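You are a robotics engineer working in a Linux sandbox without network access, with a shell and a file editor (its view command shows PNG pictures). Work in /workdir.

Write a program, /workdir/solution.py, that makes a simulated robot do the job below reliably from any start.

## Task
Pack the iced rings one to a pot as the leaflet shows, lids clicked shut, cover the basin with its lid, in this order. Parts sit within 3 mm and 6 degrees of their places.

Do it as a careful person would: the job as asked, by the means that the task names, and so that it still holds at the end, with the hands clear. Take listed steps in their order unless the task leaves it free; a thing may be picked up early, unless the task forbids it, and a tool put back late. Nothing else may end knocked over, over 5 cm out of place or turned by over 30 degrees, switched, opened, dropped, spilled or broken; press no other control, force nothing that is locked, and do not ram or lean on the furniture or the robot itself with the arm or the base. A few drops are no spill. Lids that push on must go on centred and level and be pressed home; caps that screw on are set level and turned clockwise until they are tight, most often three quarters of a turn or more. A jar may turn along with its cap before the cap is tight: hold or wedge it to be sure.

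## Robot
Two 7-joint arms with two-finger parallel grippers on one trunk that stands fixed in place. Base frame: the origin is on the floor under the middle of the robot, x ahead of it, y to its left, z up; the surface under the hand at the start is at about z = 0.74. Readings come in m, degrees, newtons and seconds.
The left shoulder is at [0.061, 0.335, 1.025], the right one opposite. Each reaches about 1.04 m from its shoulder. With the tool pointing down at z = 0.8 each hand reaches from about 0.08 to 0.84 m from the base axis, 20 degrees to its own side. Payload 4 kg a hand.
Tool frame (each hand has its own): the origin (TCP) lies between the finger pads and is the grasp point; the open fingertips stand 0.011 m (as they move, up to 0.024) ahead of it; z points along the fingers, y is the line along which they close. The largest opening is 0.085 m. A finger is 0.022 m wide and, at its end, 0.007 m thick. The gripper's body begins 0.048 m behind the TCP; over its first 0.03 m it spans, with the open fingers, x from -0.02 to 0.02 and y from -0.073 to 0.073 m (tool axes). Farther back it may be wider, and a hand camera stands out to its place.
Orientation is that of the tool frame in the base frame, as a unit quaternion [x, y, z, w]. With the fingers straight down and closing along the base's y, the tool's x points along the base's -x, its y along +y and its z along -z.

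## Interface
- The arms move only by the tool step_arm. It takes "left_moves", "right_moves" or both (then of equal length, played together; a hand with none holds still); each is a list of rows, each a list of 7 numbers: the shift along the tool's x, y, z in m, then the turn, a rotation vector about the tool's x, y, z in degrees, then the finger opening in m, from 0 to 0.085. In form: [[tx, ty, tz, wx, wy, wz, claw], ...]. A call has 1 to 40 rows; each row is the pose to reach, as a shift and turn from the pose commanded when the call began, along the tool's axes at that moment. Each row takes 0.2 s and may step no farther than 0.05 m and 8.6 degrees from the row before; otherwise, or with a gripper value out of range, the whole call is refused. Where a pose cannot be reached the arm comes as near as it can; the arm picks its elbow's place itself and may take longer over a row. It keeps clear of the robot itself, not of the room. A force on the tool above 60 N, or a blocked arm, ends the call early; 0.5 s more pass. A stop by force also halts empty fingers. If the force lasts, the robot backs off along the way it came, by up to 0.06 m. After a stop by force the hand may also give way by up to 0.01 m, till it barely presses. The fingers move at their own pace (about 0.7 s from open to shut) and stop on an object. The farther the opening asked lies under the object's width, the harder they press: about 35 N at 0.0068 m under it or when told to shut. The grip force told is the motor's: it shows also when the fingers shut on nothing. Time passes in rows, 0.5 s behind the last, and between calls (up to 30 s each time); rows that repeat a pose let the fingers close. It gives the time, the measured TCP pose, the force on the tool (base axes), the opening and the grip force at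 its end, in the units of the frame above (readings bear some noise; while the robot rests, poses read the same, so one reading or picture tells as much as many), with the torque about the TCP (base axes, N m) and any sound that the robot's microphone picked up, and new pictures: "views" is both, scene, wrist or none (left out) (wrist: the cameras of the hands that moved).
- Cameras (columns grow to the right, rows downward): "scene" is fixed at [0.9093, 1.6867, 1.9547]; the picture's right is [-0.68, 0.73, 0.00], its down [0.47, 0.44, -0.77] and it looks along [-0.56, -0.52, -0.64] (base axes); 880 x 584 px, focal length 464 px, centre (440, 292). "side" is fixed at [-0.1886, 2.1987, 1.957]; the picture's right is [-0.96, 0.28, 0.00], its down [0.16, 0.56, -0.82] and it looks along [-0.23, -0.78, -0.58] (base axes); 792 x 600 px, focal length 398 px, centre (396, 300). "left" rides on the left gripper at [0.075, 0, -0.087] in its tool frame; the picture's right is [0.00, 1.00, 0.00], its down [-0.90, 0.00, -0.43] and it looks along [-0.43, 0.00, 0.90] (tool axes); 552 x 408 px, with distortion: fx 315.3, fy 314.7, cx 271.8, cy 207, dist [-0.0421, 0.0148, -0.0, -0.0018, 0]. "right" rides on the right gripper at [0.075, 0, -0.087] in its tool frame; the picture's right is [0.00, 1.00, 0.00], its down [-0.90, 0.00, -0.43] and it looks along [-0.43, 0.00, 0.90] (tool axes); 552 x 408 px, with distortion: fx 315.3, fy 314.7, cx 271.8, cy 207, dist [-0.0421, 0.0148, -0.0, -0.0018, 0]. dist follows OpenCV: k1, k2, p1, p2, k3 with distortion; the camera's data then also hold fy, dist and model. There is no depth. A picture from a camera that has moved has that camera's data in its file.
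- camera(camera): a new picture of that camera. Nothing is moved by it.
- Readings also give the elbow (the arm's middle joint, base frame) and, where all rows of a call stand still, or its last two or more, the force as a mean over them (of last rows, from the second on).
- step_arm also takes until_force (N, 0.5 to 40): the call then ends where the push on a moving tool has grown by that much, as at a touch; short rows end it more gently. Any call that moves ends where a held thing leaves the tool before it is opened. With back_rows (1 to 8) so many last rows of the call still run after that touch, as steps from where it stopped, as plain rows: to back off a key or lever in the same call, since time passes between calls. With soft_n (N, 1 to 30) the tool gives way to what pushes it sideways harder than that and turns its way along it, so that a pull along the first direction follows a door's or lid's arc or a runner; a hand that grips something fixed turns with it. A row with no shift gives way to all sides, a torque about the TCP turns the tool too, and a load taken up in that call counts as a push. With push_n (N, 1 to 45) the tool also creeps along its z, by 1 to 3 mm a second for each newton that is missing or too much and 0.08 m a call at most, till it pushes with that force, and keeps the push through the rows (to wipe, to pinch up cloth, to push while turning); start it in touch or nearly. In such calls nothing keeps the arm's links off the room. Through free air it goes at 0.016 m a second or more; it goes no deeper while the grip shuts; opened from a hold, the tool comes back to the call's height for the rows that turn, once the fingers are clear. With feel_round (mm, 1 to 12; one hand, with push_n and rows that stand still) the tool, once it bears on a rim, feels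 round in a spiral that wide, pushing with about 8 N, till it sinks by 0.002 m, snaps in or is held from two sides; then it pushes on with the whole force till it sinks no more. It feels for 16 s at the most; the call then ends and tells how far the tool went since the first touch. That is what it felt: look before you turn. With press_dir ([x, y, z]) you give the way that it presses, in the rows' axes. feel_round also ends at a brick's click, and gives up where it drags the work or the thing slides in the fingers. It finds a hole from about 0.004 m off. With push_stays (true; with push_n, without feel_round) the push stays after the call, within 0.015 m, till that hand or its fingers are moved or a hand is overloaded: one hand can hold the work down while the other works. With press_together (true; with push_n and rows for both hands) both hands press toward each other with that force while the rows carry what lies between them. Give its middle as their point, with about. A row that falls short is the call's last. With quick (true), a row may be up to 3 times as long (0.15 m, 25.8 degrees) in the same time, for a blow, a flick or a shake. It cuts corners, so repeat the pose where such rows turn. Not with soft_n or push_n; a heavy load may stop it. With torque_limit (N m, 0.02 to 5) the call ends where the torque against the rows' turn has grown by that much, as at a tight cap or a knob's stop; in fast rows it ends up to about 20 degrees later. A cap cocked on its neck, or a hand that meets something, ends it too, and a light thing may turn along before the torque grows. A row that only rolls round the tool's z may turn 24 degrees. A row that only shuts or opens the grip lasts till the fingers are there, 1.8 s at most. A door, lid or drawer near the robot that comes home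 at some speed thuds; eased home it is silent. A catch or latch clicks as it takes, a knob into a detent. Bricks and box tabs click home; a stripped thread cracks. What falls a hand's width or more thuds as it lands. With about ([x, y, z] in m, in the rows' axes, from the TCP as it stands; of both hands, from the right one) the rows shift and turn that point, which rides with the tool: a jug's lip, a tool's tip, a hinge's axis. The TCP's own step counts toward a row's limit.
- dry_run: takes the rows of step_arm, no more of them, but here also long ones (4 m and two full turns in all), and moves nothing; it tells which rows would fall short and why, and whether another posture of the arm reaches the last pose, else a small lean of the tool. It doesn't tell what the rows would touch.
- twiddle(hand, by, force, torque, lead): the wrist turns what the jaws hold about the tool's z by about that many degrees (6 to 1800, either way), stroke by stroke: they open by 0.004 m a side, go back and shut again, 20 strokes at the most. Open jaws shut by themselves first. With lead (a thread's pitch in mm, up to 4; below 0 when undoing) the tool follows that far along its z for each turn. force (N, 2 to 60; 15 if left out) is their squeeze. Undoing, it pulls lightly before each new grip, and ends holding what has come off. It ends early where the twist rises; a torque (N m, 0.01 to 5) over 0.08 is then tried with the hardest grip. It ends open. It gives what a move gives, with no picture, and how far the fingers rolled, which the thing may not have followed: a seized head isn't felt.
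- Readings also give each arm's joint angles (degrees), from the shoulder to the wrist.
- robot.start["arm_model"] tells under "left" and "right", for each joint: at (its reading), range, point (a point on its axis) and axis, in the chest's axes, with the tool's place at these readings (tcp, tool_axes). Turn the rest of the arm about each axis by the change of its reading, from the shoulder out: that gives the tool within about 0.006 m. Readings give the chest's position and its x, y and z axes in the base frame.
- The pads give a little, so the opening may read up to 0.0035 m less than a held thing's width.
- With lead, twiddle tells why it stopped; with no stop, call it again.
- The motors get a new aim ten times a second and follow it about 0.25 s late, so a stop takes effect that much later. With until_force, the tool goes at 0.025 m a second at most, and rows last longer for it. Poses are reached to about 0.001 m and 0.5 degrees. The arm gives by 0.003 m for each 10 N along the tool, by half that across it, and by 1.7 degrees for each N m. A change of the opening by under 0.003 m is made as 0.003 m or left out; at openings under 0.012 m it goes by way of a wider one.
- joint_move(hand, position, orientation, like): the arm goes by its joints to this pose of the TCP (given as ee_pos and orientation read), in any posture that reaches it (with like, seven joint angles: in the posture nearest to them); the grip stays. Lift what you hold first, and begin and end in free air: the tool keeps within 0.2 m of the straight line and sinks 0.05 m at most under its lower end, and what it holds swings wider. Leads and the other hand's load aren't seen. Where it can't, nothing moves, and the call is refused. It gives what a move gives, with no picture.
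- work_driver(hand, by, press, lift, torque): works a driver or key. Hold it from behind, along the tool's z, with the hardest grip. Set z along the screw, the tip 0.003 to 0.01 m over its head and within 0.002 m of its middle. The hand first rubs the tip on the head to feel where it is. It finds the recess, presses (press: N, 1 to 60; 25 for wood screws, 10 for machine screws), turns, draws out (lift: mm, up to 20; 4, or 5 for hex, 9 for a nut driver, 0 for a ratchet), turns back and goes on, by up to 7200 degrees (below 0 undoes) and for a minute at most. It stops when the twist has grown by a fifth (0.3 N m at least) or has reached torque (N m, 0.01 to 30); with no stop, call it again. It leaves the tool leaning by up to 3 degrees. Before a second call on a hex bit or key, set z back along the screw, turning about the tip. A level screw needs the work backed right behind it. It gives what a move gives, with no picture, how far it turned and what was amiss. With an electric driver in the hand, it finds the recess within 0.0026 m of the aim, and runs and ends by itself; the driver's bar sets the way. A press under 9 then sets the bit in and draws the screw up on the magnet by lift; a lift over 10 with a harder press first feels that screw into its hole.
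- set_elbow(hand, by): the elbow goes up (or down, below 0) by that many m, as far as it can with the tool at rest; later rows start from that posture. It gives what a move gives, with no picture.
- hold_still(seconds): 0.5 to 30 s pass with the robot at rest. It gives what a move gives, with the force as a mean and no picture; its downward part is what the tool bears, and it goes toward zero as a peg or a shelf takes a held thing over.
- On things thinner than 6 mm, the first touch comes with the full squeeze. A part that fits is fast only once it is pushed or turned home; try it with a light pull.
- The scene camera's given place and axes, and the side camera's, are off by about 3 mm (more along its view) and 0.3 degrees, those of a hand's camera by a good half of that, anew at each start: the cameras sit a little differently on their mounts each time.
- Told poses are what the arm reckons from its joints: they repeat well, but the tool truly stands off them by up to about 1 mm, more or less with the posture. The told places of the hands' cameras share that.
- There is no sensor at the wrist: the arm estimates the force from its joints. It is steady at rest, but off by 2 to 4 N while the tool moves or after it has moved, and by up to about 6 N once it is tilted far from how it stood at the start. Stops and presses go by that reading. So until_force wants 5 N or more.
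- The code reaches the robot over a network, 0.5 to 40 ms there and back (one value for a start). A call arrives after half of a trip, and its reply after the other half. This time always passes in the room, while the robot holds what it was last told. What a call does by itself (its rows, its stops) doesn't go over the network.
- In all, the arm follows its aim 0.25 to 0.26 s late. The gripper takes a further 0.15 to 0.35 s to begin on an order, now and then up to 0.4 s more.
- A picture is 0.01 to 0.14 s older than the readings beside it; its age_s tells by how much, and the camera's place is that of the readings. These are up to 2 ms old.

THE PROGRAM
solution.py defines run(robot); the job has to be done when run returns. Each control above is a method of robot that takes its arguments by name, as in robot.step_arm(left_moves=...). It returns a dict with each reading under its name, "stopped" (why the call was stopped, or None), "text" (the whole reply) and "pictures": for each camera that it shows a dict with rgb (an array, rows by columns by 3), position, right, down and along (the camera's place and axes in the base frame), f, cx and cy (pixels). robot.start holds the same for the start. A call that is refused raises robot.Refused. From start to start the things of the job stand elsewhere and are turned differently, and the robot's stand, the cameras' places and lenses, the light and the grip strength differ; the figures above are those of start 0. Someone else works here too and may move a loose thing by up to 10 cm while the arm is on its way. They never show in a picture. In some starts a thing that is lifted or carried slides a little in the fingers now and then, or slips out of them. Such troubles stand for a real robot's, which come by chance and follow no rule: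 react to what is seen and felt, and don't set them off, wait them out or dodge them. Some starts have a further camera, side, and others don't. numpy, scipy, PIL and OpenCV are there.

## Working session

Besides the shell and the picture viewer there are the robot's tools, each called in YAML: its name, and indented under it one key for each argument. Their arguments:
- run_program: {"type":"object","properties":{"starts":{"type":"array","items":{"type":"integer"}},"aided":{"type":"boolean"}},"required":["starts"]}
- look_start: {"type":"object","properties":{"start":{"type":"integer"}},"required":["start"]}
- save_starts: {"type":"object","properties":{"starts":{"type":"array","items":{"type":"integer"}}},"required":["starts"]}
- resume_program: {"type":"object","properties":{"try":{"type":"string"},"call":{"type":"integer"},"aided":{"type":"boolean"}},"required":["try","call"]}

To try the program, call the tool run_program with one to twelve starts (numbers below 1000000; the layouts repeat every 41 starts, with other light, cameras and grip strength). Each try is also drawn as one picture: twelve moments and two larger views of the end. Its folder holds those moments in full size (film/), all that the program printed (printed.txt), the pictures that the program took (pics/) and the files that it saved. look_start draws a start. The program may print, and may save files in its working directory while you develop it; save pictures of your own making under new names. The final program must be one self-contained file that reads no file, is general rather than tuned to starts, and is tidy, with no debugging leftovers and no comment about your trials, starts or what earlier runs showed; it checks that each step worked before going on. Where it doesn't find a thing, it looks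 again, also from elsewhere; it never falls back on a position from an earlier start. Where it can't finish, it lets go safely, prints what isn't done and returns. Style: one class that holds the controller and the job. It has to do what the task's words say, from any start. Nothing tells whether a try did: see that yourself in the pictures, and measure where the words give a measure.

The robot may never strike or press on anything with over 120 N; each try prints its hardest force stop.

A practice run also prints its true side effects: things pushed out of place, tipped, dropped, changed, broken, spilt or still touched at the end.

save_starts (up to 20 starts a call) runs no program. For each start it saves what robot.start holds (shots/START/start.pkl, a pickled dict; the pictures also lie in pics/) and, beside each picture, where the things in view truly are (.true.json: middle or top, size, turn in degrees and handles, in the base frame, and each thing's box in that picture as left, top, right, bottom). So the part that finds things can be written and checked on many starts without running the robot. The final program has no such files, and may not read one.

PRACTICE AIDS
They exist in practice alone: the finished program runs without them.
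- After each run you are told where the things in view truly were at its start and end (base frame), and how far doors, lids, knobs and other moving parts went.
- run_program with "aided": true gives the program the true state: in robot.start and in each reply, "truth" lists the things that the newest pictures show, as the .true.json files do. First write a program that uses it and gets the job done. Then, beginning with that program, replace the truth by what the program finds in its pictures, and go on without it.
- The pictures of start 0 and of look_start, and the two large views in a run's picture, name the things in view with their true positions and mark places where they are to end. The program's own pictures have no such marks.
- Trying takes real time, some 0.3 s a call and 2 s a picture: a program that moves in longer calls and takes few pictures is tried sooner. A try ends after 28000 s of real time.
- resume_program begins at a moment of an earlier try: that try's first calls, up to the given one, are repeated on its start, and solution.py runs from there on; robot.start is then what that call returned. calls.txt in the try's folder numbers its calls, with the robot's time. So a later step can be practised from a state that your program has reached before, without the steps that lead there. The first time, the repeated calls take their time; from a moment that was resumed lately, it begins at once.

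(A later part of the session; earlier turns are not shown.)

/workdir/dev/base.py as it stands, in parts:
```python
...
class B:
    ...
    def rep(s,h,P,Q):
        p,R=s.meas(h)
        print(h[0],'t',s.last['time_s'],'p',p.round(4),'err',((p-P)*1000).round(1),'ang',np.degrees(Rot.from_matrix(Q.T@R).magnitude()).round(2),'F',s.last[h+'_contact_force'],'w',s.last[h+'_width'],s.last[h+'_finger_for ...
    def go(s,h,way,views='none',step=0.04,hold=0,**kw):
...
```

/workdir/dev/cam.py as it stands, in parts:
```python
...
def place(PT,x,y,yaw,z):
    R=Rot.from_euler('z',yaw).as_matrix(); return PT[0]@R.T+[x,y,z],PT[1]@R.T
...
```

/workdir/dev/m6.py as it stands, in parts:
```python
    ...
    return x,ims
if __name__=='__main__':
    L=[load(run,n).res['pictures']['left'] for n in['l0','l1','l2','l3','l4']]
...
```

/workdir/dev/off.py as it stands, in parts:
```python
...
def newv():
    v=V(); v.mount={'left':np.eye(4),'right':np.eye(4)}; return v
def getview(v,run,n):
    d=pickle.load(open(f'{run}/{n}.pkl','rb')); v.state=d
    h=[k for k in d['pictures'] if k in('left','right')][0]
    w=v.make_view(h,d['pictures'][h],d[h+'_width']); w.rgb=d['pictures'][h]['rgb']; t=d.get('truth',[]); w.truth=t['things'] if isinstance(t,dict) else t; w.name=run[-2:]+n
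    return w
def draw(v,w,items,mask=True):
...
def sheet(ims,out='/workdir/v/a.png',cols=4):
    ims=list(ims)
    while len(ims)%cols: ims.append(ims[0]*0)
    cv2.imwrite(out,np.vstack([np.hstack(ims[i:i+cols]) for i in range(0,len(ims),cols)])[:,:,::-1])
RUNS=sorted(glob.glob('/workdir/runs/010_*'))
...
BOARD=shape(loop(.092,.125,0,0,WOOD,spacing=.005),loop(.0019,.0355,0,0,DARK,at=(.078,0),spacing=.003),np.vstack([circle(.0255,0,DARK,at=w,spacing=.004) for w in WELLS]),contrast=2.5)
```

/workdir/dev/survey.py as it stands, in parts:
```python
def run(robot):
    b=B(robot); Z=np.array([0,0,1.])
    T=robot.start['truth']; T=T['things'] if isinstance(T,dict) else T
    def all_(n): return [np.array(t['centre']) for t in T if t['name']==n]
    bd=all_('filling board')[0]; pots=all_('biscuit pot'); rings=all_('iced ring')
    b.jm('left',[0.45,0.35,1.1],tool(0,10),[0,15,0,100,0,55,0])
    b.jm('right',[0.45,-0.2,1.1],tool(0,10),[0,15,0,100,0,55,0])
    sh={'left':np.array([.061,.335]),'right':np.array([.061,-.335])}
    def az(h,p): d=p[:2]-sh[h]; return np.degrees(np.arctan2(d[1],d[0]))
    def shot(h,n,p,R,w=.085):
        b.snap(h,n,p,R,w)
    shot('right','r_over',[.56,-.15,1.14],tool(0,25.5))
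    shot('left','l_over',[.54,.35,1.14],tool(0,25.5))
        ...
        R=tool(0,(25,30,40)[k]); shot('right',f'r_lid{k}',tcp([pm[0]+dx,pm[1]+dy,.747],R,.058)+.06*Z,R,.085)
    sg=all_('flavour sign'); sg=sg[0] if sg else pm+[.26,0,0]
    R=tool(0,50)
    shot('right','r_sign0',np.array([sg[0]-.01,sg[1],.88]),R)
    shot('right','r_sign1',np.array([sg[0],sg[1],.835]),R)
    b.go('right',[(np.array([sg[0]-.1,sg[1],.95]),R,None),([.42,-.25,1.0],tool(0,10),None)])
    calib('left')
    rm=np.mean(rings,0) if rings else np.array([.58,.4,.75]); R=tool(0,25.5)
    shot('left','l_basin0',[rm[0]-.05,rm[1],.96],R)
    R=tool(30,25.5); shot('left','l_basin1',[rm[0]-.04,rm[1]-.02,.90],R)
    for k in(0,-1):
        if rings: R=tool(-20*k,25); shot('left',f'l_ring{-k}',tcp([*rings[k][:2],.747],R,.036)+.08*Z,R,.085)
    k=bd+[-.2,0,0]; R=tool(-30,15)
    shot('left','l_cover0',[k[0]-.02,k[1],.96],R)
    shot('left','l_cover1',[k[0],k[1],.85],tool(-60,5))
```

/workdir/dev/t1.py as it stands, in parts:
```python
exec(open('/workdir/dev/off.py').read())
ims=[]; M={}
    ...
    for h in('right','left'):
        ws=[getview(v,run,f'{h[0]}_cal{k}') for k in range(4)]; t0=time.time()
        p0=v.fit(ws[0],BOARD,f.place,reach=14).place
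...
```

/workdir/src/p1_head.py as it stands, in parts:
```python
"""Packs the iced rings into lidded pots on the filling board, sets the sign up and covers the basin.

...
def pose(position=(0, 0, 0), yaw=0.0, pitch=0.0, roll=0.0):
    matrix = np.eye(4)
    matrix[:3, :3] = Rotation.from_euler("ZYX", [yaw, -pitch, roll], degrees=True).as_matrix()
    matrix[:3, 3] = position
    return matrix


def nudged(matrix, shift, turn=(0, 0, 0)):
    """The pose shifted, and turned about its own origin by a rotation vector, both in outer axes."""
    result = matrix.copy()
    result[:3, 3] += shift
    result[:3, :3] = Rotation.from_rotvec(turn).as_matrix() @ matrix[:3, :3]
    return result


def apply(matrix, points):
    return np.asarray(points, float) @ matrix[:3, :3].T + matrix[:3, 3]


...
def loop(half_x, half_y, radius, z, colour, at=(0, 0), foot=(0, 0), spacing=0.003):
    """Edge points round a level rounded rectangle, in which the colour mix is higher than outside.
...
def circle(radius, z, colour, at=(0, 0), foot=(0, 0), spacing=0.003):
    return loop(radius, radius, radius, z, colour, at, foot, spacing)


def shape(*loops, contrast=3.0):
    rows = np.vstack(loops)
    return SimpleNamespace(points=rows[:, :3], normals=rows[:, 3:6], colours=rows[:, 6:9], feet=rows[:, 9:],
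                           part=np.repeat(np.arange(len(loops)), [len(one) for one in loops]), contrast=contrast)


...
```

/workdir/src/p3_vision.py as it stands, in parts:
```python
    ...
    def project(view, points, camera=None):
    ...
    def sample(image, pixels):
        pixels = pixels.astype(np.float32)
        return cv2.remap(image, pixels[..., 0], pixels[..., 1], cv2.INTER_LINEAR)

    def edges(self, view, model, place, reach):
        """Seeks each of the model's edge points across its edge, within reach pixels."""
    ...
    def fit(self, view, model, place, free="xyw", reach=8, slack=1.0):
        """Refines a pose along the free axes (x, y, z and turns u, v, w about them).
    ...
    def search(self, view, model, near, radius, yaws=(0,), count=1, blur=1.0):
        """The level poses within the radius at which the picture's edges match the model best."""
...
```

```bash
cd /workdir; cat > dev/t2.py <<'E'
exec(open('/workdir/dev/off.py').read())
for run,h in[('runs/010_start5','r'),('runs/010_start5','l'),('runs/010_start3','l'),('runs/010_start16','l')]:
    v=newv(); print(run,h)
    for n in ['over','cal0','cal1','cal2','cal3']:
        w=getview(v,run,f'{h}_{n}'); tr=[t for t in w.truth if t['name']=='filling board'][0]
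        T=pose([*tr['centre'][:2],.757],tr['yaw']+90)
        f=v.fit(w,BOARD,T,'xyzuvw',reach=14); e=v.edges(w,BOARD,f.place,2)
        print(n,tr['centre'],tr['yaw'],((f.place[:3,3]-T[:3,3])*1000).round(1),Rotation.from_matrix(f.place[:3,:3]@T[:3,:3].T).as_rotvec(degrees=True).round(2),np.median(np.abs(e.offset[e.found])).round(2),v.state['pictures'][w.hand]['age_s'],v.state[w.hand+'_joint angles'])
E
python3 dev/t2.py
```

```text
runs/010_start5 r
over [0.773, 0.066, 0.748] -89.0 [ 0.4 -0.6  0.8] [-0.49 -0.07  0.35] 0.13 0.041 [23.1, 13.1, -3.7, 79.6, 13.3, 64.7, -29.9]
cal0 [0.773, 0.066, 0.748] -89.0 [0.6 1.2 0.6] [-0.3  -0.07  0.41] 0.08 0.039 [23.2, 46.3, -12.6, 60.1, 12.9, 46.3, -6.8]
cal1 [0.773, 0.066, 0.748] -89.0 [0.1 2.1 1.5] [-0.19 -0.17  0.45] 0.08 0.033 [-9.7, 62.7, -46.4, 78.1, 16.0, 18.5, 40.8]
cal2 [0.773, 0.066, 0.748] -89.0 [-0.   0.2 -0.3] [-0.33  0.06  0.41] 0.09 0.043 [74.5, 64.5, 59.4, 77.1, -31.5, 27.8, -33.6]
cal3 [0.773, 0.066, 0.748] -89.0 [-1.   3.   0.2] [-0.15  0.02  0.53] 0.09 0.047 [29.9, 54.3, 1.5, 98.5, 1.5, -24.7, -2.4]
runs/010_start5 l
over [0.773, 0.066, 0.748] -89.0 [-0.2  0.4  1.1] [-0.12  0.12  0.08] 0.09 0.017 [0.0, 4.7, 3.7, 89.8, -2.2, 60.3, 4.4]
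cal0 [0.773, 0.066, 0.748] -89.0 [ 0.5  0.2 -0.2] [-0.12  0.11  0.02] 0.06 0.028 [16.5, 38.4, -6.5, 74.7, 6.4, 39.4, -3.6]
cal1 [0.773, 0.066, 0.748] -89.0 [ 1.  -0.4 -0.3] [-0.08  0.08 -0.01] 0.07 0.022 [-23.4, 58.7, -46.6, 90.5, 11.7, 11.3, 45.1]
cal2 [0.773, 0.066, 0.748] -89.0 [ 0.5  0.7 -0.3] [-0.13 -0.05  0.03] 0.07 0.043 [75.5, 67.0, 71.3, 89.9, -55.0, 28.5, -14.8]
cal3 [0.773, 0.066, 0.748] -89.0 [ 0.9  0.2 -0.5] [-0.08  0.01 -0.01] 0.1 0.018 [13.2, 52.1, -9.9, 109.4, -7.0, -33.4, 12.4]
runs/010_start3 l
over [0.679, 0.06, 0.748] -91.0 [-1.   0.6 -0.6] [ 0.06  0.08 -0.17] 0.09 0.027 [2.7, 4.4, 6.5, 90.1, -2.1, 60.0, 4.3]
cal0 [0.679, 0.06, 0.748] -91.0 [-0.1 -0.7 -1.7] [-0.03 -0.05 -0.16] 0.07 0.036 [17.7, 28.0, -8.1, 93.8, 7.5, 30.4, -5.4]
cal1 [0.679, 0.06, 0.748] -91.0 [ 0.9 -1.3 -1.2] [-0.03 -0.14 -0.13] 0.08 0.031 [-28.4, 53.8, -49.0, 107.2, 18.0, 3.1, 40.0]
cal2 [0.679, 0.06, 0.748] -91.0 [ 1.1 -1.  -2. ] [-0.15 -0.02 -0.23] 0.07 0.032 [52.4, 40.4, 8.0, 105.8, -101.1, -32.4, 52.8]
cal3 [0.679, 0.06, 0.748] -91.0 [ 1.6 -1.2 -1.3] [-0.11 -0.07 -0.14] 0.11 0.021 [12.0, 50.1, -14.9, 125.6, -7.3, -47.5, 15.4]
runs/010_start16 l
over [0.72, 0.096, 0.748] -93.0 [ 4.7  0.7 -4.6] [ 0.13  0.05 -0.09] 0.07 0.047 [2.7, 4.2, 6.6, 90.4, -2.1, 59.8, 4.3]
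cal0 [0.72, 0.096, 0.748] -93.0 [ 4.3 -1.5 -5.1] [ 0.05 -0.02 -0.13] 0.06 0.055 [14.9, 30.9, -6.7, 88.5, 6.1, 32.8, -4.1]
cal1 [0.72, 0.096, 0.748] -93.0 [ 3.3 -4.  -4.3] [ 0.09 -0.03 -0.13] 0.06 0.035 [-30.0, 55.2, -48.3, 102.5, 14.7, 5.4, 43.0]
cal2 [0.72, 0.096, 0.748] -93.0 [ 6.7  0.5 -3.9] [-0.02 -0.09 -0.14] 0.06 0.037 [81.0, 62.9, 70.7, 102.4, -60.2, 22.2, -7.3]
cal3 [0.72, 0.096, 0.748] -93.0 [ 5.8 -2.7 -3.3] [ 0.01 -0.06 -0.14] 0.08 0.032 [11.9, 49.9, -10.1, 120.9, -5.5, -42.4, 11.0]
```

```bash
cd /workdir; cat >> dev/off.py <<'E'
def calibrate(v,views,model,place):
    seen=[np.linalg.inv(w.camera)@v.fit(w,model,place,'xyzuvw',reach=14).place for w in views]
    def un(x): return nudged(np.eye(4),x[:3]*1e-3,x[3:6]*1e-3),nudged(place,x[6:9]*1e-3,[0,0,x[9]*1e-3])
    def res(x):
        m,p=un(x); out=[x[:3]/[1.7,1.7,3],x[3:6]/5,[(p[2,3]-.757)/.0003]]
        for w,s in zip(views,seen):
            e=np.linalg.inv(p)@w.told@m@s; out+=[e[:3,3]/.0007,Rotation.from_matrix(e[:3,:3]).as_rotvec()/.001]
        return np.concatenate(out)
    s=least_squares(res,np.zeros(10)); mount,place=un(s.x)
    for w in views: w.camera=w.told@mount
    return mount,place,np.abs(s.fun).max()
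def calv(run):
    v=newv(); v.mount=pickle.load(open('/workdir/dev/mounts.pkl','rb'))[run]; return v
def near(w,name,p):
    t=[x for x in w.truth if x['name']==name]
    return min(t,key=lambda x:np.linalg.norm(np.array(x['centre'][:2])-p[:2])) if t else None
E
sed -i 's/range(4)/range(3)/; s/\[(round(apart.*replace(.np.float64.,..),//' dev/t1.py; python3 dev/t1.py | grep -v start | cut -c1-110
cat > dev/t3.py <<'E'
exec(open('/workdir/dev/off.py').read())
AMBER=(.45,0,-1); LIGHT=(.33,.33,.33)
def study(name,make,params,views,z,reach=8,slack=1):
    best=None
    for p in params:
        m=make(*p); E=[];S=[];O=[]
        for v,w in views:
            for t in w.truth:
                if t['name']!=name: continue
                T=pose([*t['centre'][:2],z]); f=v.fit(w,m,T,'xy',reach=reach,slack=slack)
                if f.shown<.8: continue
                e=v.edges(w,m,f.place,3); d=f.place[:2,3]-T[:2,3]; r=T[:2,3]-w.camera[:2,3]
                E.append([*d*1000,*(r/(w.camera[2,3]-z))]); S.append(f.support); O.append(np.median(e.offset[e.found])*np.linalg.norm(T[:3,3]-w.camera[:3,3])/315*1000 if e.found.any() else 0)
        E=np.array(E); k=(E[:,:2]*E[:,2:]).sum()/(E[:,2:]**2).sum()
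        print(name,p,len(E),'mean',E[:,:2].mean(0).round(2),'sd',E[:,:2].std(0).round(2),'max',np.abs(E[:,:2]).max().round(1),'dz',k.round(2),'support',np.percentile(S,[0,5,50]).round(2),'dr',np.median(O).round(2))
def load(names): 
    out=[]
    for run in RUNS:
        v=calv(run); out+=[(v,getview(v,run,n)) for n in names]
    return out
if __name__=='__main__':
    W=load(['r_pot0','r_pot1','r_tray','r_lid0'])
    study('biscuit pot',lambda r,f:shape(circle(r,0,AMBER,foot=(-f,-.025)),contrast=4),[(.0263,.002),(.0263,.003),(.0263,.004)],W,.769)
    W=load(['r_lid0','r_lid1','r_lid2','r_tray'])
    study('pot lid',lambda r,z:shape(circle(r,z,LIGHT),contrast=1),[(.0265,0),(.0272,0),(.028,0),(.0288,0)],W,.760,5)
    W=load(['l_ring0','l_ring1','l_basin1','l_basin0'])
    study('iced ring',lambda r,c:shape(circle(r,0,c,spacing=.002),contrast=4),[(.018,(1,.3,-.7)),(.018,(1,0,-.3)),(.018,(.5,0,.5))],W,.751,5,2)
E
python3 dev/t3.py
```

```text
    r [ 0.1 -0.4 -0.3] [ 0.03  0.1  -0.21] [0.4 0.5 9. ] 1.06 0.2
    l [ 0.2 -0.3  1.9] [-0.08  0.18  0.09] [ 1.5 -0.5  9. ] 1.06 0.2
    r [0.6 0.3 1.9] [-0.13 -0.19 -0.04] [0.1 0.1 9. ] 1.15 0.2
    l [-0.3 -0.4  2.2] [-0.12  0.06 -0.14] [0.1 0.9 9. ] 1.19 0.3
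    r [-0.4 -0.   1.3] [-0.12 -0.17 -0.16] [1.3 0.3 9. ] 1.52 0.3
    l [-1.4  2.5 -5.2] [-0.02  0.04  0.04] [2.  0.4 9. ] 1.73 0.3
    r [ 0.6 -0.5  2.5] [ 0.09  0.   -0.24] [-1.1 -0.1  9. ] 2.36 0.2
    l [0.6 0.5 2.5] [-0.04  0.02 -0.04] [-1.3  1.2  9. ] 1.82 0.3
    r [0.8 0.3 3. ] [ 0.05 -0.16 -0.09] [-0.5  0.6  9. ] 1.28 0.3
    l [ 0.  -1.1 -0.3] [0.05 0.21 0.11] [-1.2  0.2  9. ] 1.4 0.5
    r [0.1 0.7 0.6] [-0.02 -0.2  -0.28] [0.7 0.2 9. ] 1.16 0.3
    l [-0.  -0.5 -1.7] [-0.05 -0.01  0.05] [ 0.5 -0.9  9. ] 2.37 0.3
    r [ 0.3  0.6 -3.4] [-0.13 -0.11 -0.04] [0.5 0.4 9. ] 1.12 0.3
    l [-1.7  0.7 -3.3] [-0.24  0.02  0.12] [-1.1 -0.8  9. ] 1.1 0.5
    r [ 0.7 -1.9 -0.5] [ 0.15 -0.15 -0.02] [-0.6  0.1  9. ] 1.14 0.4
    l [0.9 0.2 0. ] [-0.17 -0.02 -0.04] [-0.6 -0.9  9. ] 0.61 0.3
    r [1.5 0.3 2.4] [-0.07 -0.12 -0.11] [ 0.  -0.4  9. ] 2.32 0.3
    l [-0.2 -0.7  0.3] [-0.03 -0.03 -0.06] [-1.3 -0.9  9. ] 0.59 0.4
    r [-0.   0.5  3.2] [ 0.06  0.22 -0.12] [0.  0.6 9. ] 1.06 0.3
    l [0.7 1.3 2.3] [ 0.15 -0.02  0.  ] [ 1.1 -0.4  9. ] 1.03 0.3
    r [-0.1 -0.6 -3. ] [-0.09 -0.13 -0.1 ] [-0.4 -1.1  9. ] 2.84 0.4
    l [1.1 0.5 3.2] [-0.04  0.14 -0.05] [-0.5 -0.7  9. ] 1.06 0.5
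    r [0.2 1.4 0.4] [ 0.06 -0.27  0.07] [-1.   1.6  9. ] 1.39 0.3
    l [ 1.   0.5 -0.4] [ 0.01 -0.13 -0.01] [ 0.1 -0.   9. ] 0.86 0.3
biscuit pot (0.0263, 0.002) 109 mean [0.29 0.17] sd [0.96 0.91] max 2.6 dz -0.98 support [0.38 0.5  0.65] dr -0.38
biscuit pot (0.0263, 0.003) 112 mean [0.3  0.14] sd [0.88 0.84] max 2.5 dz -1.14 support [0.38 0.54 0.91] dr -0.33
biscuit pot (0.0263, 0.004) 113 mean [0.39 0.19] sd [0.88 0.85] max 2.6 dz -1.64 support [0.44 0.56 0.96] dr -0.16
pot lid (0.0265, 0) 36 mean [-0.13 -0.29] sd [1.08 1.62] max 3.9 dz -7.14 support [0.48 0.51 0.65] dr -0.42
pot lid (0.0272, 0) 36 mean [-0.29 -0.36] sd [1.55 2.05] max 4.5 dz -9.9 support [0.41 0.42 0.48] dr -0.94
pot lid (0.028, 0) 36 mean [0.52 0.15] sd [2.19 1.26] max 3.1 dz -5.99 support [0.3  0.32 0.39] dr -0.38
pot lid (0.0288, 0) 36 mean [0.78 0.07] sd [2.51 1.2 ] max 3.7 dz -3.04 support [0.28 0.28 0.34] dr -0.4
iced ring (0.018, (1, 0.3, -0.7)) 265 mean [-0.12 -0.19] sd [1.09 1.11] max 2.9 dz 0.9 support [0.62 0.77 1.  ] dr 0.1
iced ring (0.018, (1, 0, -0.3)) 265 mean [-0.1  -0.19] sd [1.14 1.12] max 2.9 dz 1.33 support [0.66 0.77 0.98] dr 0.05
iced ring (0.018, (0.5, 0, 0.5)) 264 mean [-0.09 -0.14] sd [1.26 1.19] max 3.2 dz 2.41 support [0.61 0.73 0.93] dr -0.2
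```

```bash
cd /workdir; cat > dev/t4.py <<'E'
exec(open('/workdir/dev/off.py').read())
ims=[]
for run in RUNS[1:12:3]:
    v=calv(run)
    for n,k in[('r_lid0',0),('r_lid0',1),('r_tray',1),('r_lid1',1),('r_pot0',0)]:
        w=getview(v,run,n); t=[t for t in w.truth if t['name']=='pot lid']
        if len(t)<=k: ims.append(np.zeros((420,420,3),np.uint8)); continue
        c=np.array([*t[k]['centre'][:2],.752]); uv=v.project(w,c); s=.042/np.linalg.norm(c-w.camera[:3,3])*315
        M=np.array([[s/210,0,uv[0]-s],[0,s/210,uv[1]-s]]); im=cv2.warpAffine(w.rgb,M,(420,420),flags=cv2.INTER_CUBIC|cv2.WARP_INVERSE_MAP).astype(float)
        im=np.clip((im-np.median(im,(0,1)))*3+128,0,255).astype(np.uint8)
        for r,z,col in[(.0265,.760,(255,0,0)),(.0295,.744,(0,255,0))]:
            for p in (v.project(w,circle(r,z,(0,0,0),spacing=.01)[:,:3]+[*c[:2],0])-uv)*210/s+210: cv2.circle(im,tuple(np.rint(p).astype(int)),2,col,-1)
        ims.append(im)
sheet(ims,cols=5)
E
python3 dev/t4.py
```

```text
(no output)
```

View /workdir/v/a.png

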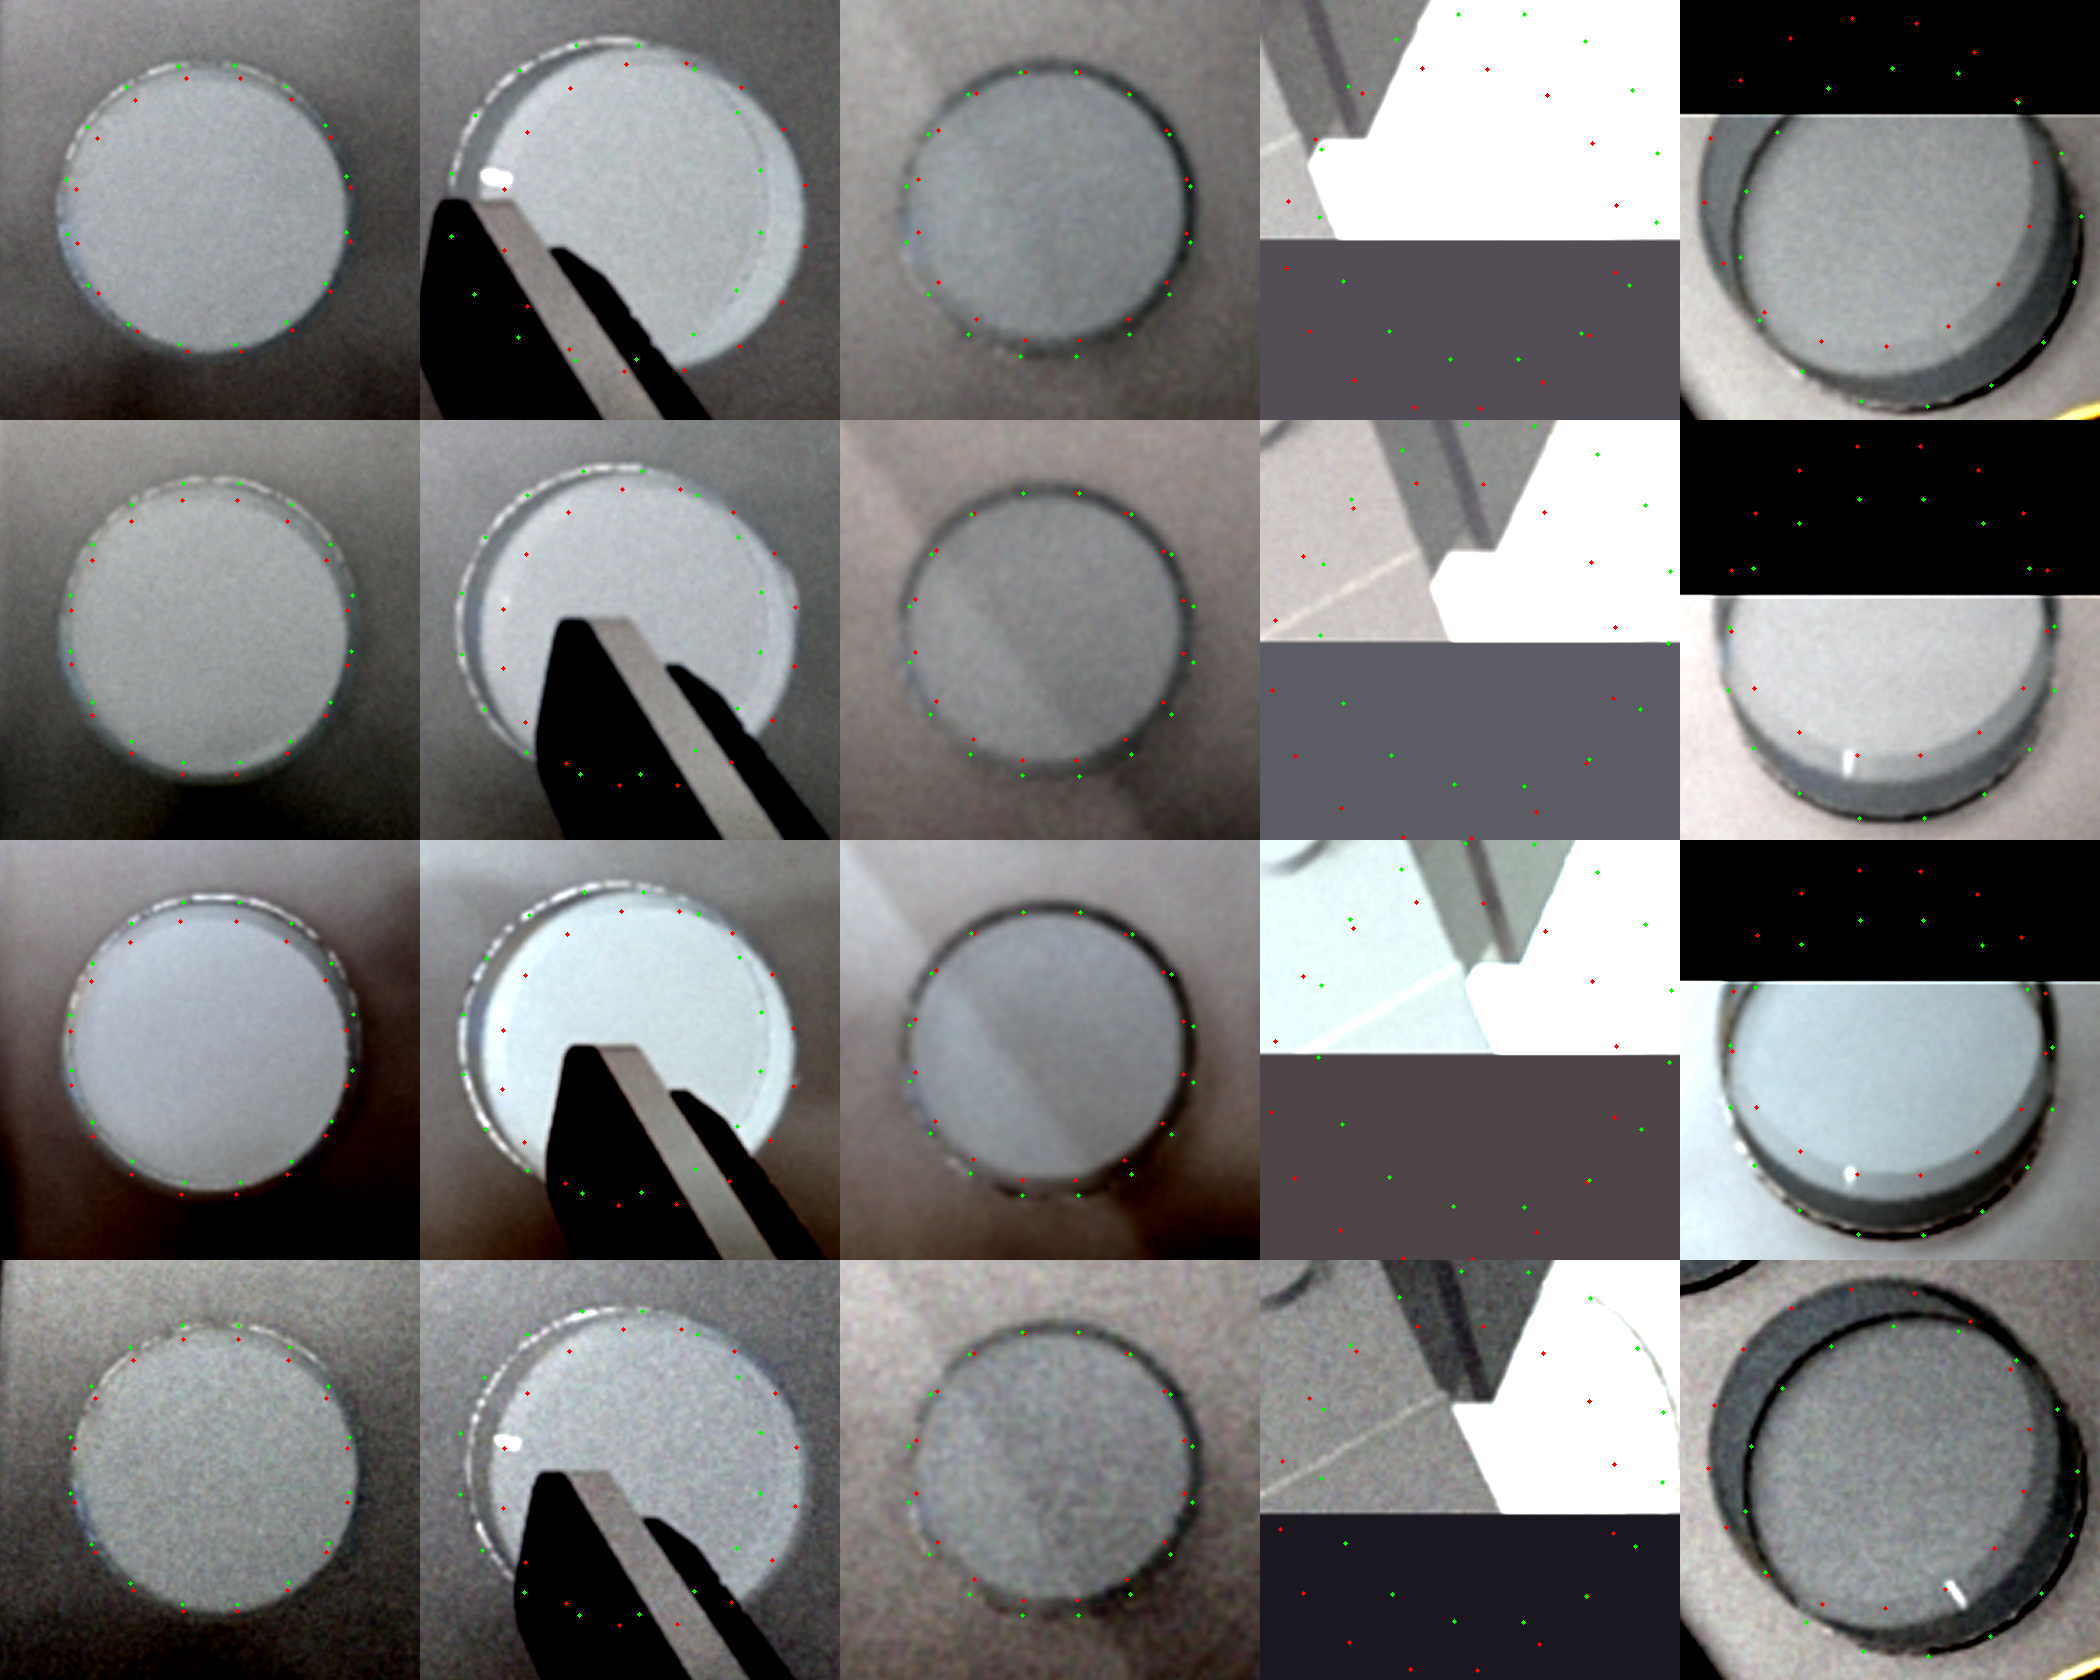

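```bash
cd /workdir; cat > dev/t5.py <<'E'
exec(open('/workdir/dev/t3.py').read().split("if __name__")[0])
W=load(['r_lid0','r_lid1','r_lid2','r_tray'])
study('pot lid',lambda r,f,z:shape(circle(r,0,LIGHT,foot=(f,z)),contrast=1),[(.0262,0,-.008),(.0262,.001,-.008),(.0262,.0005,-.012),(.0258,.001,-.012),(.0258,.001,-.016),(.026,.0015,-.008)],W,.760,5)
W=load(['r_pot0','r_pot1','r_tray','r_lid0'])
study('biscuit pot',lambda r,f,z:shape(circle(r,0,AMBER,foot=(-f,z)),contrast=4),[(.026,.0035,-.025),(.026,.003,-.02),(.026,.0025,-.015)],W,.769)
def joint(views,make,x0,locate,names,widths=(8,4,2,2),slack=1):
    x=np.array(x0,float); P=[locate(v,w,make(*x)) for v,w in views]
    for it in range(4):
        m=make(*x); P=[v.fit(w,m,p,reach=5,slack=slack).place for (v,w),p in zip(views,P)]
        E=[v.edges(w,m,p,(4,3,2,2)[it]) for (v,w),p in zip(views,P)]
        def res(y):
            out=[]
            m2=make(*(x+y*1e-3),like=x)
            for (v,w),p,e in zip(views,P,E):
                pts=apply(p,m2.points); out.append(((v.project(w,pts)-e.pixels)*e.out).sum(1)[e.found])
            return np.concatenate(out)
        s=least_squares(res,np.zeros(len(x)),loss='cauchy',f_scale=.5); x=x+s.x*1e-3
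    m=make(*x); F=[v.fit(w,m,p,slack=slack) for (v,w),p in zip(views,P)]
    print(names,x,np.median(np.abs(s.fun)).round(2),np.percentile([f.support for f in F],[0,10,50]).round(2))
    return m,[f.place for f in F]
def rr(col,contrast):
    def make(a,b,r,z,like=None):
        A,B,R,Z=(a,b,r,z) if like is None else like
        m=shape(loop(A,B,R,Z,col,spacing=.005),contrast=contrast)
        if like is not None:
            c=m.points-R*m.normals; c[:,0]*=(a-r)/(A-R); c[:,1]*=(b-r)/(B-R); m.points=c+r*m.normals; m.points[:,2]=z
        return m
    return make
ims=[]
def bytruth(name):
    def f(v,w,m):
        c=np.mean([t['centre'] for t in w.truth if t['name']==name],0)
        return v.fit(w,m,v.search(w,m,pose([*c[:2],0]),.2 if name=='biscuit pot' else .04,np.arange(-12,13,2) if name=='biscuit pot' else np.arange(0,180,3),blur=1.5)[0]).place
    return f
W=load(['r_tray','r_over'])
m,P=joint(W,rr((-1.2,1,0),1.5),[.19,.138,.012,.752],bytruth('biscuit pot'),'tray') if 0 else joint(W,rr((.6,-1,0),2),[.19,.138,.012,.752],bytruth('biscuit pot'),'tray')
ims+=[draw(v,w,[(m,p)],0) for (v,w),p in list(zip(W,P))[::7]]
W=load(['l_basin0','l_basin1','l_over'])
m,P=joint(W,rr((0,-.5,-.5),2),[.138,.0867,.021,.798],bytruth('iced ring'),'seat')
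ims+=[draw(v,w,[(m,p)],0) for (v,w),p in list(zip(W,P))[::10]]
W=load(['l_cover0','l_cover1'])
def cov(v,w,m):
    c=[t['centre'] for t in w.truth if t['name']=='filling board'][0]
    return v.fit(w,m,v.search(w,m,pose([c[0]-.2,c[1],0]),.12,np.arange(70,111,3),blur=1.5)[0]).place
m,P=joint(W,rr((-1,0,1),4),[.135,.082,.021,.743],cov,'cover')
ims+=[draw(v,w,[(m,p)],0) for (v,w),p in list(zip(W,P))[::7]]
sheet(ims)
E
python3 dev/t5.py
```

```text
pot lid (0.0262, 0, -0.008) 36 mean [-0.1  -0.17] sd [0.81 1.19] max 2.7 dz -4.47 support [0.52 0.55 0.67] dr -0.39
pot lid (0.0262, 0.001, -0.008) 36 mean [ 0.07 -0.05] sd [1.05 1.17] max 3.2 dz -3.62 support [0.35 0.43 0.61] dr -0.5
pot lid (0.0262, 0.0005, -0.012) 36 mean [-0.08 -0.07] sd [0.88 1.16] max 3.2 dz -3.84 support [0.42 0.48 0.61] dr -0.31
pot lid (0.0258, 0.001, -0.012) 36 mean [0.15 0.16] sd [0.78 0.83] max 1.9 dz -0.46 support [0.46 0.46 0.6 ] dr -0.35
pot lid (0.0258, 0.001, -0.016) 36 mean [0.11 0.2 ] sd [0.74 1.05] max 2.8 dz -0.06 support [0.44 0.46 0.59] dr -0.3
pot lid (0.026, 0.0015, -0.008) 36 mean [0.18 0.19] sd [1.22 1.19] max 3.0 dz -1.94 support [0.35 0.41 0.54] dr -0.77
biscuit pot (0.026, 0.0035, -0.025) 113 mean [0.38 0.19] sd [0.81 0.8 ] max 2.5 dz -1.11 support [0.44 0.56 0.96] dr -0.02
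biscuit pot (0.026, 0.003, -0.02) 114 mean [0.48 0.22] sd [0.83 0.84] max 3.0 dz -1.54 support [0.42 0.56 0.92] dr 0.07
biscuit pot (0.026, 0.0025, -0.015) 115 mean [0.46 0.16] sd [0.9  0.84] max 4.0 dz -1.47 support [0.44 0.57 0.79] dr 0.04
tray [0.1914 0.138  0.0152 0.7503] 0.16 [0.69 0.78 0.8 ]
seat [0.1382 0.0867 0.0213 0.7964] 0.14 [0.3  0.85 1.  ]
cover [0.1345 0.0819 0.0204 0.7445] 0.09 [0.5  0.55 0.65]
```

View /workdir/v/a.png

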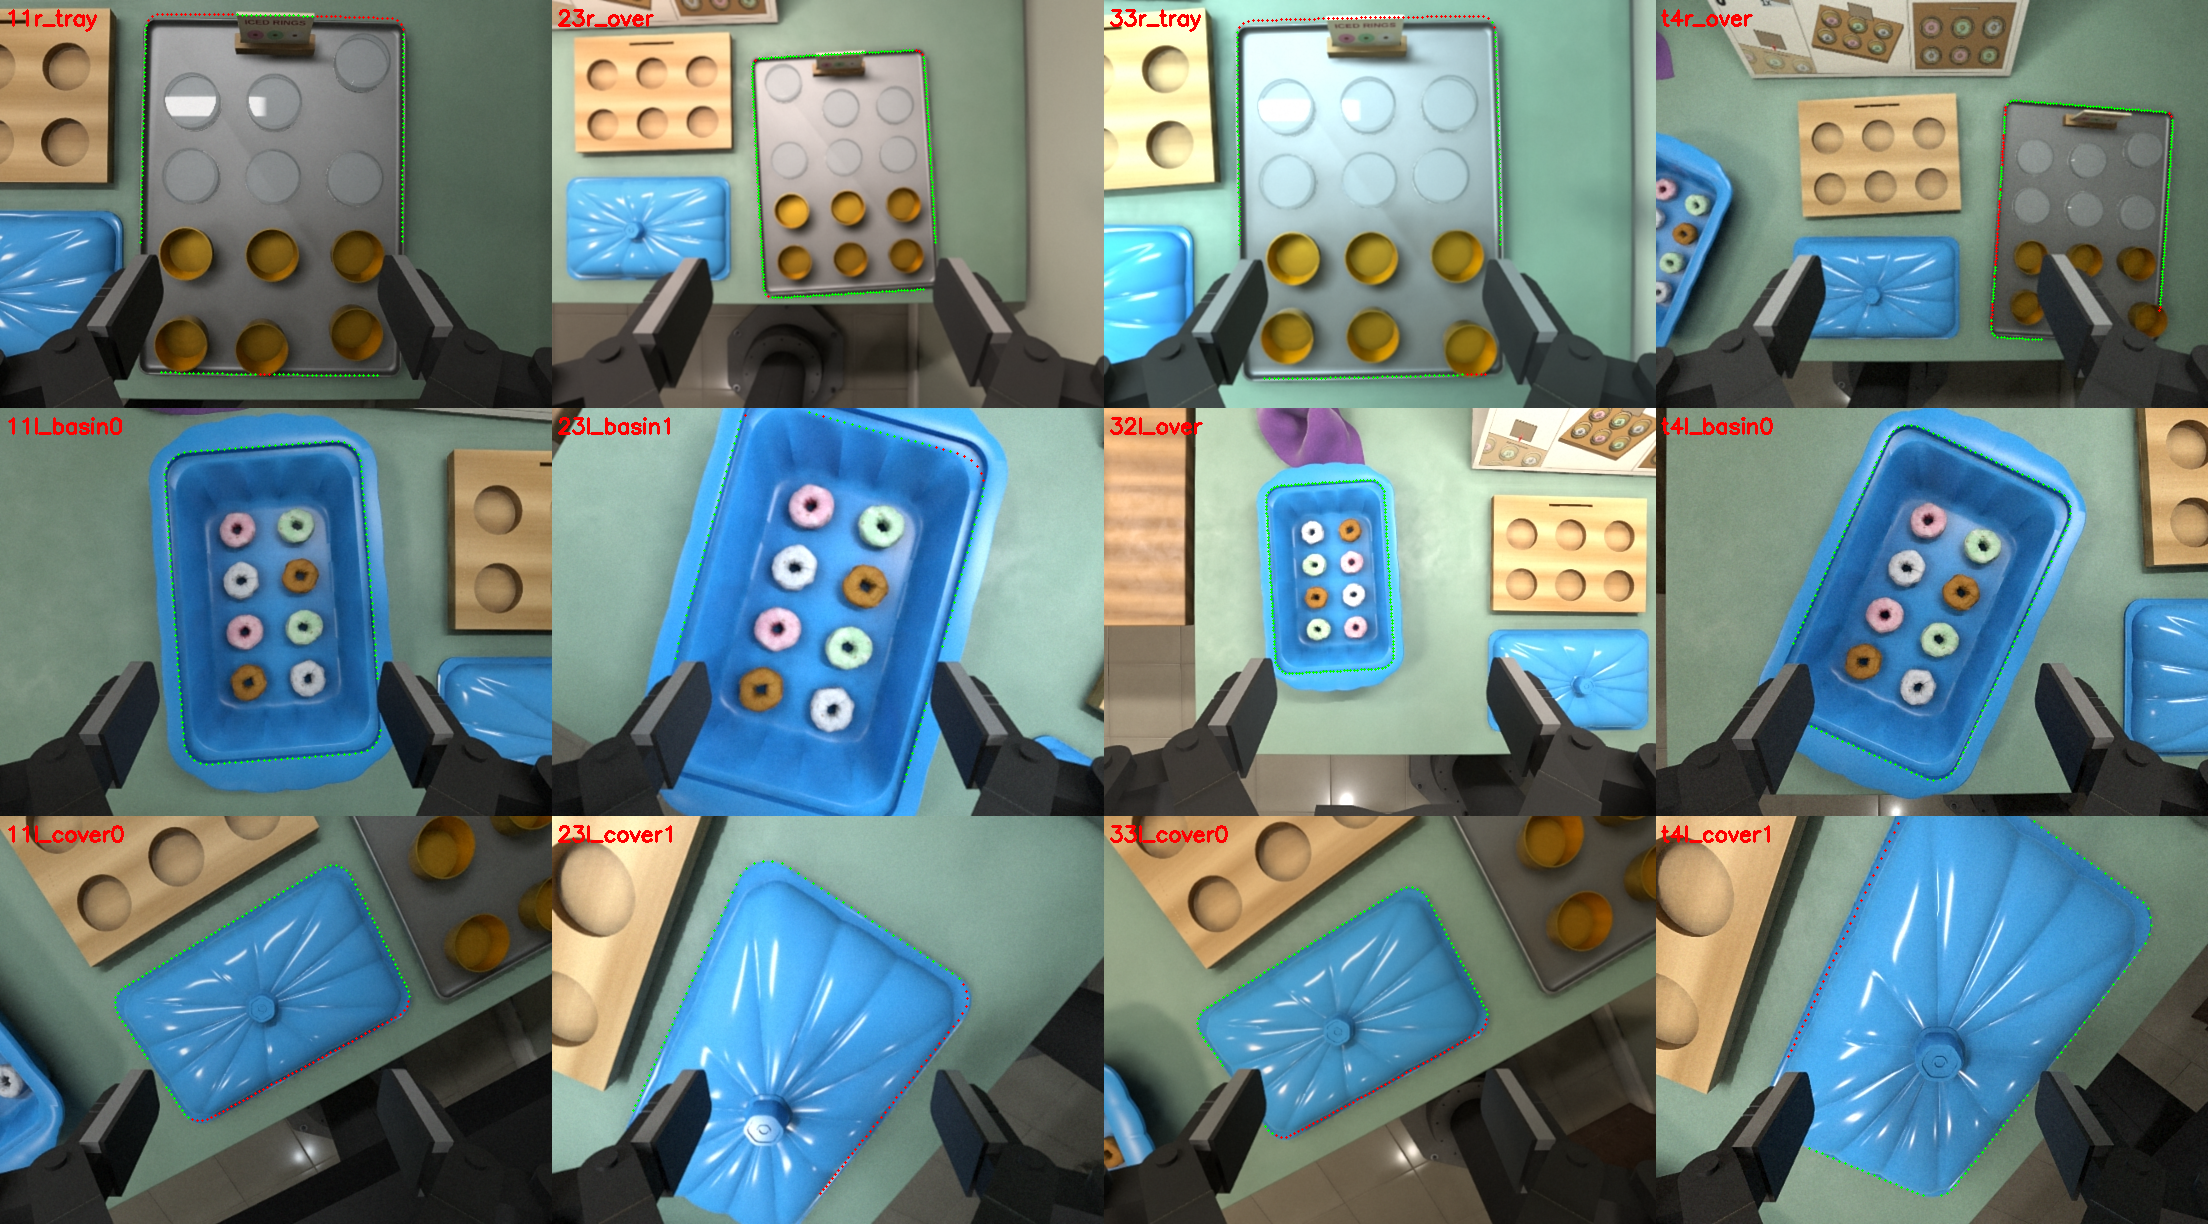

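```bash
cd /workdir; python3 - <<'E'
s=open('dev/t5.py').read()
a=s.index("W=load(['r_lid0'"); b=s.index("def joint")
s=s[:a]+s[b:]
s=s.replace("m,P=joint(W,rr((-1.2,1,0),1.5),[.19,.138,.012,.752],bytruth('biscuit pot'),'tray') if 0 else joint(W,rr((.6,-1,0),2),[.19,.138,.012,.752]","m,P=joint(W,rr((.6,-1,0),2),[.189,.137,.014,.752]")
s=s.replace("[.135,.082,.021,.743]","[.1345,.0833,.021,.744]").replace("range(4):\n        m=make","range(8):\n        m=make").replace("(4,3,2,2)[it]","(6,6,5,4,3,3,2,2)[it]").replace("reach=5,slack=slack","reach=5,slack=4 if it<5 else 1").replace("f_scale=.5)","f_scale=3 if it<5 else .5)")
a=s.index("W=load(['l_basin0'"); b=s.index("W=load(['l_cover0'")
s=s[:a]+s[b:]
s=s.replace("sheet(ims)","""ims=[]
for run in RUNS[:4]:
    v=calv(run); w=getview(v,run,'l_basin0'); m=shape(loop(.1382,.0867,.0213,.7964,(0,-.5,-.5),spacing=.005),contrast=2); T=bytruth('iced ring')(v,w,m)
    xs=np.arange(-.18,.18,.0005); ys=np.arange(-.12,.12,.0005); G=np.stack([*np.meshgrid(xs,ys,indexing='xy'),np.full((len(ys),len(xs)),.7964)],-1)
    im=v.sample(w.rgb,v.project(w,apply(T,G)))
    for k in range(0,720,40): cv2.line(im,(k,0),(k,479),(255,255,255) if k!=360 else (255,0,0),1)
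    for k in range(0,480,40): cv2.line(im,(0,k),(719,k),(255,255,255) if k!=240 else (255,0,0),1)
    ims.append(im)
    R=np.array([apply(np.linalg.inv(T),t['centre'])[:2] for t in w.truth if t['name']=='iced ring']); print((R*1000).round(0).tolist())
sheet(ims,cols=2)""")
open('dev/t5b.py','w').write(s)
E
python3 dev/t5b.py
```

```text
tray [0.1901 0.1392 0.0106 0.7472] 0.18 [0.71 0.8  0.89]
cover [0.1345 0.0835 0.0206 0.7444] 0.1 [0.95 0.99 1.  ]
[[-28.0, 30.0], [77.0, -30.0], [24.0, 30.0], [-79.0, -30.0], [76.0, 30.0], [-27.0, -30.0]]
[[-25.0, 28.0], [79.0, -31.0], [26.0, 29.0], [-78.0, -31.0], [78.0, 30.0], [-26.0, -31.0]]
[[-27.0, 31.0], [77.0, -30.0], [25.0, 30.0], [-79.0, -30.0], [77.0, 30.0], [-27.0, -29.0]]
[[-26.0, 28.0], [79.0, -31.0], [27.0, 29.0], [-77.0, -32.0], [79.0, 29.0], [-26.0, -32.0]]
```

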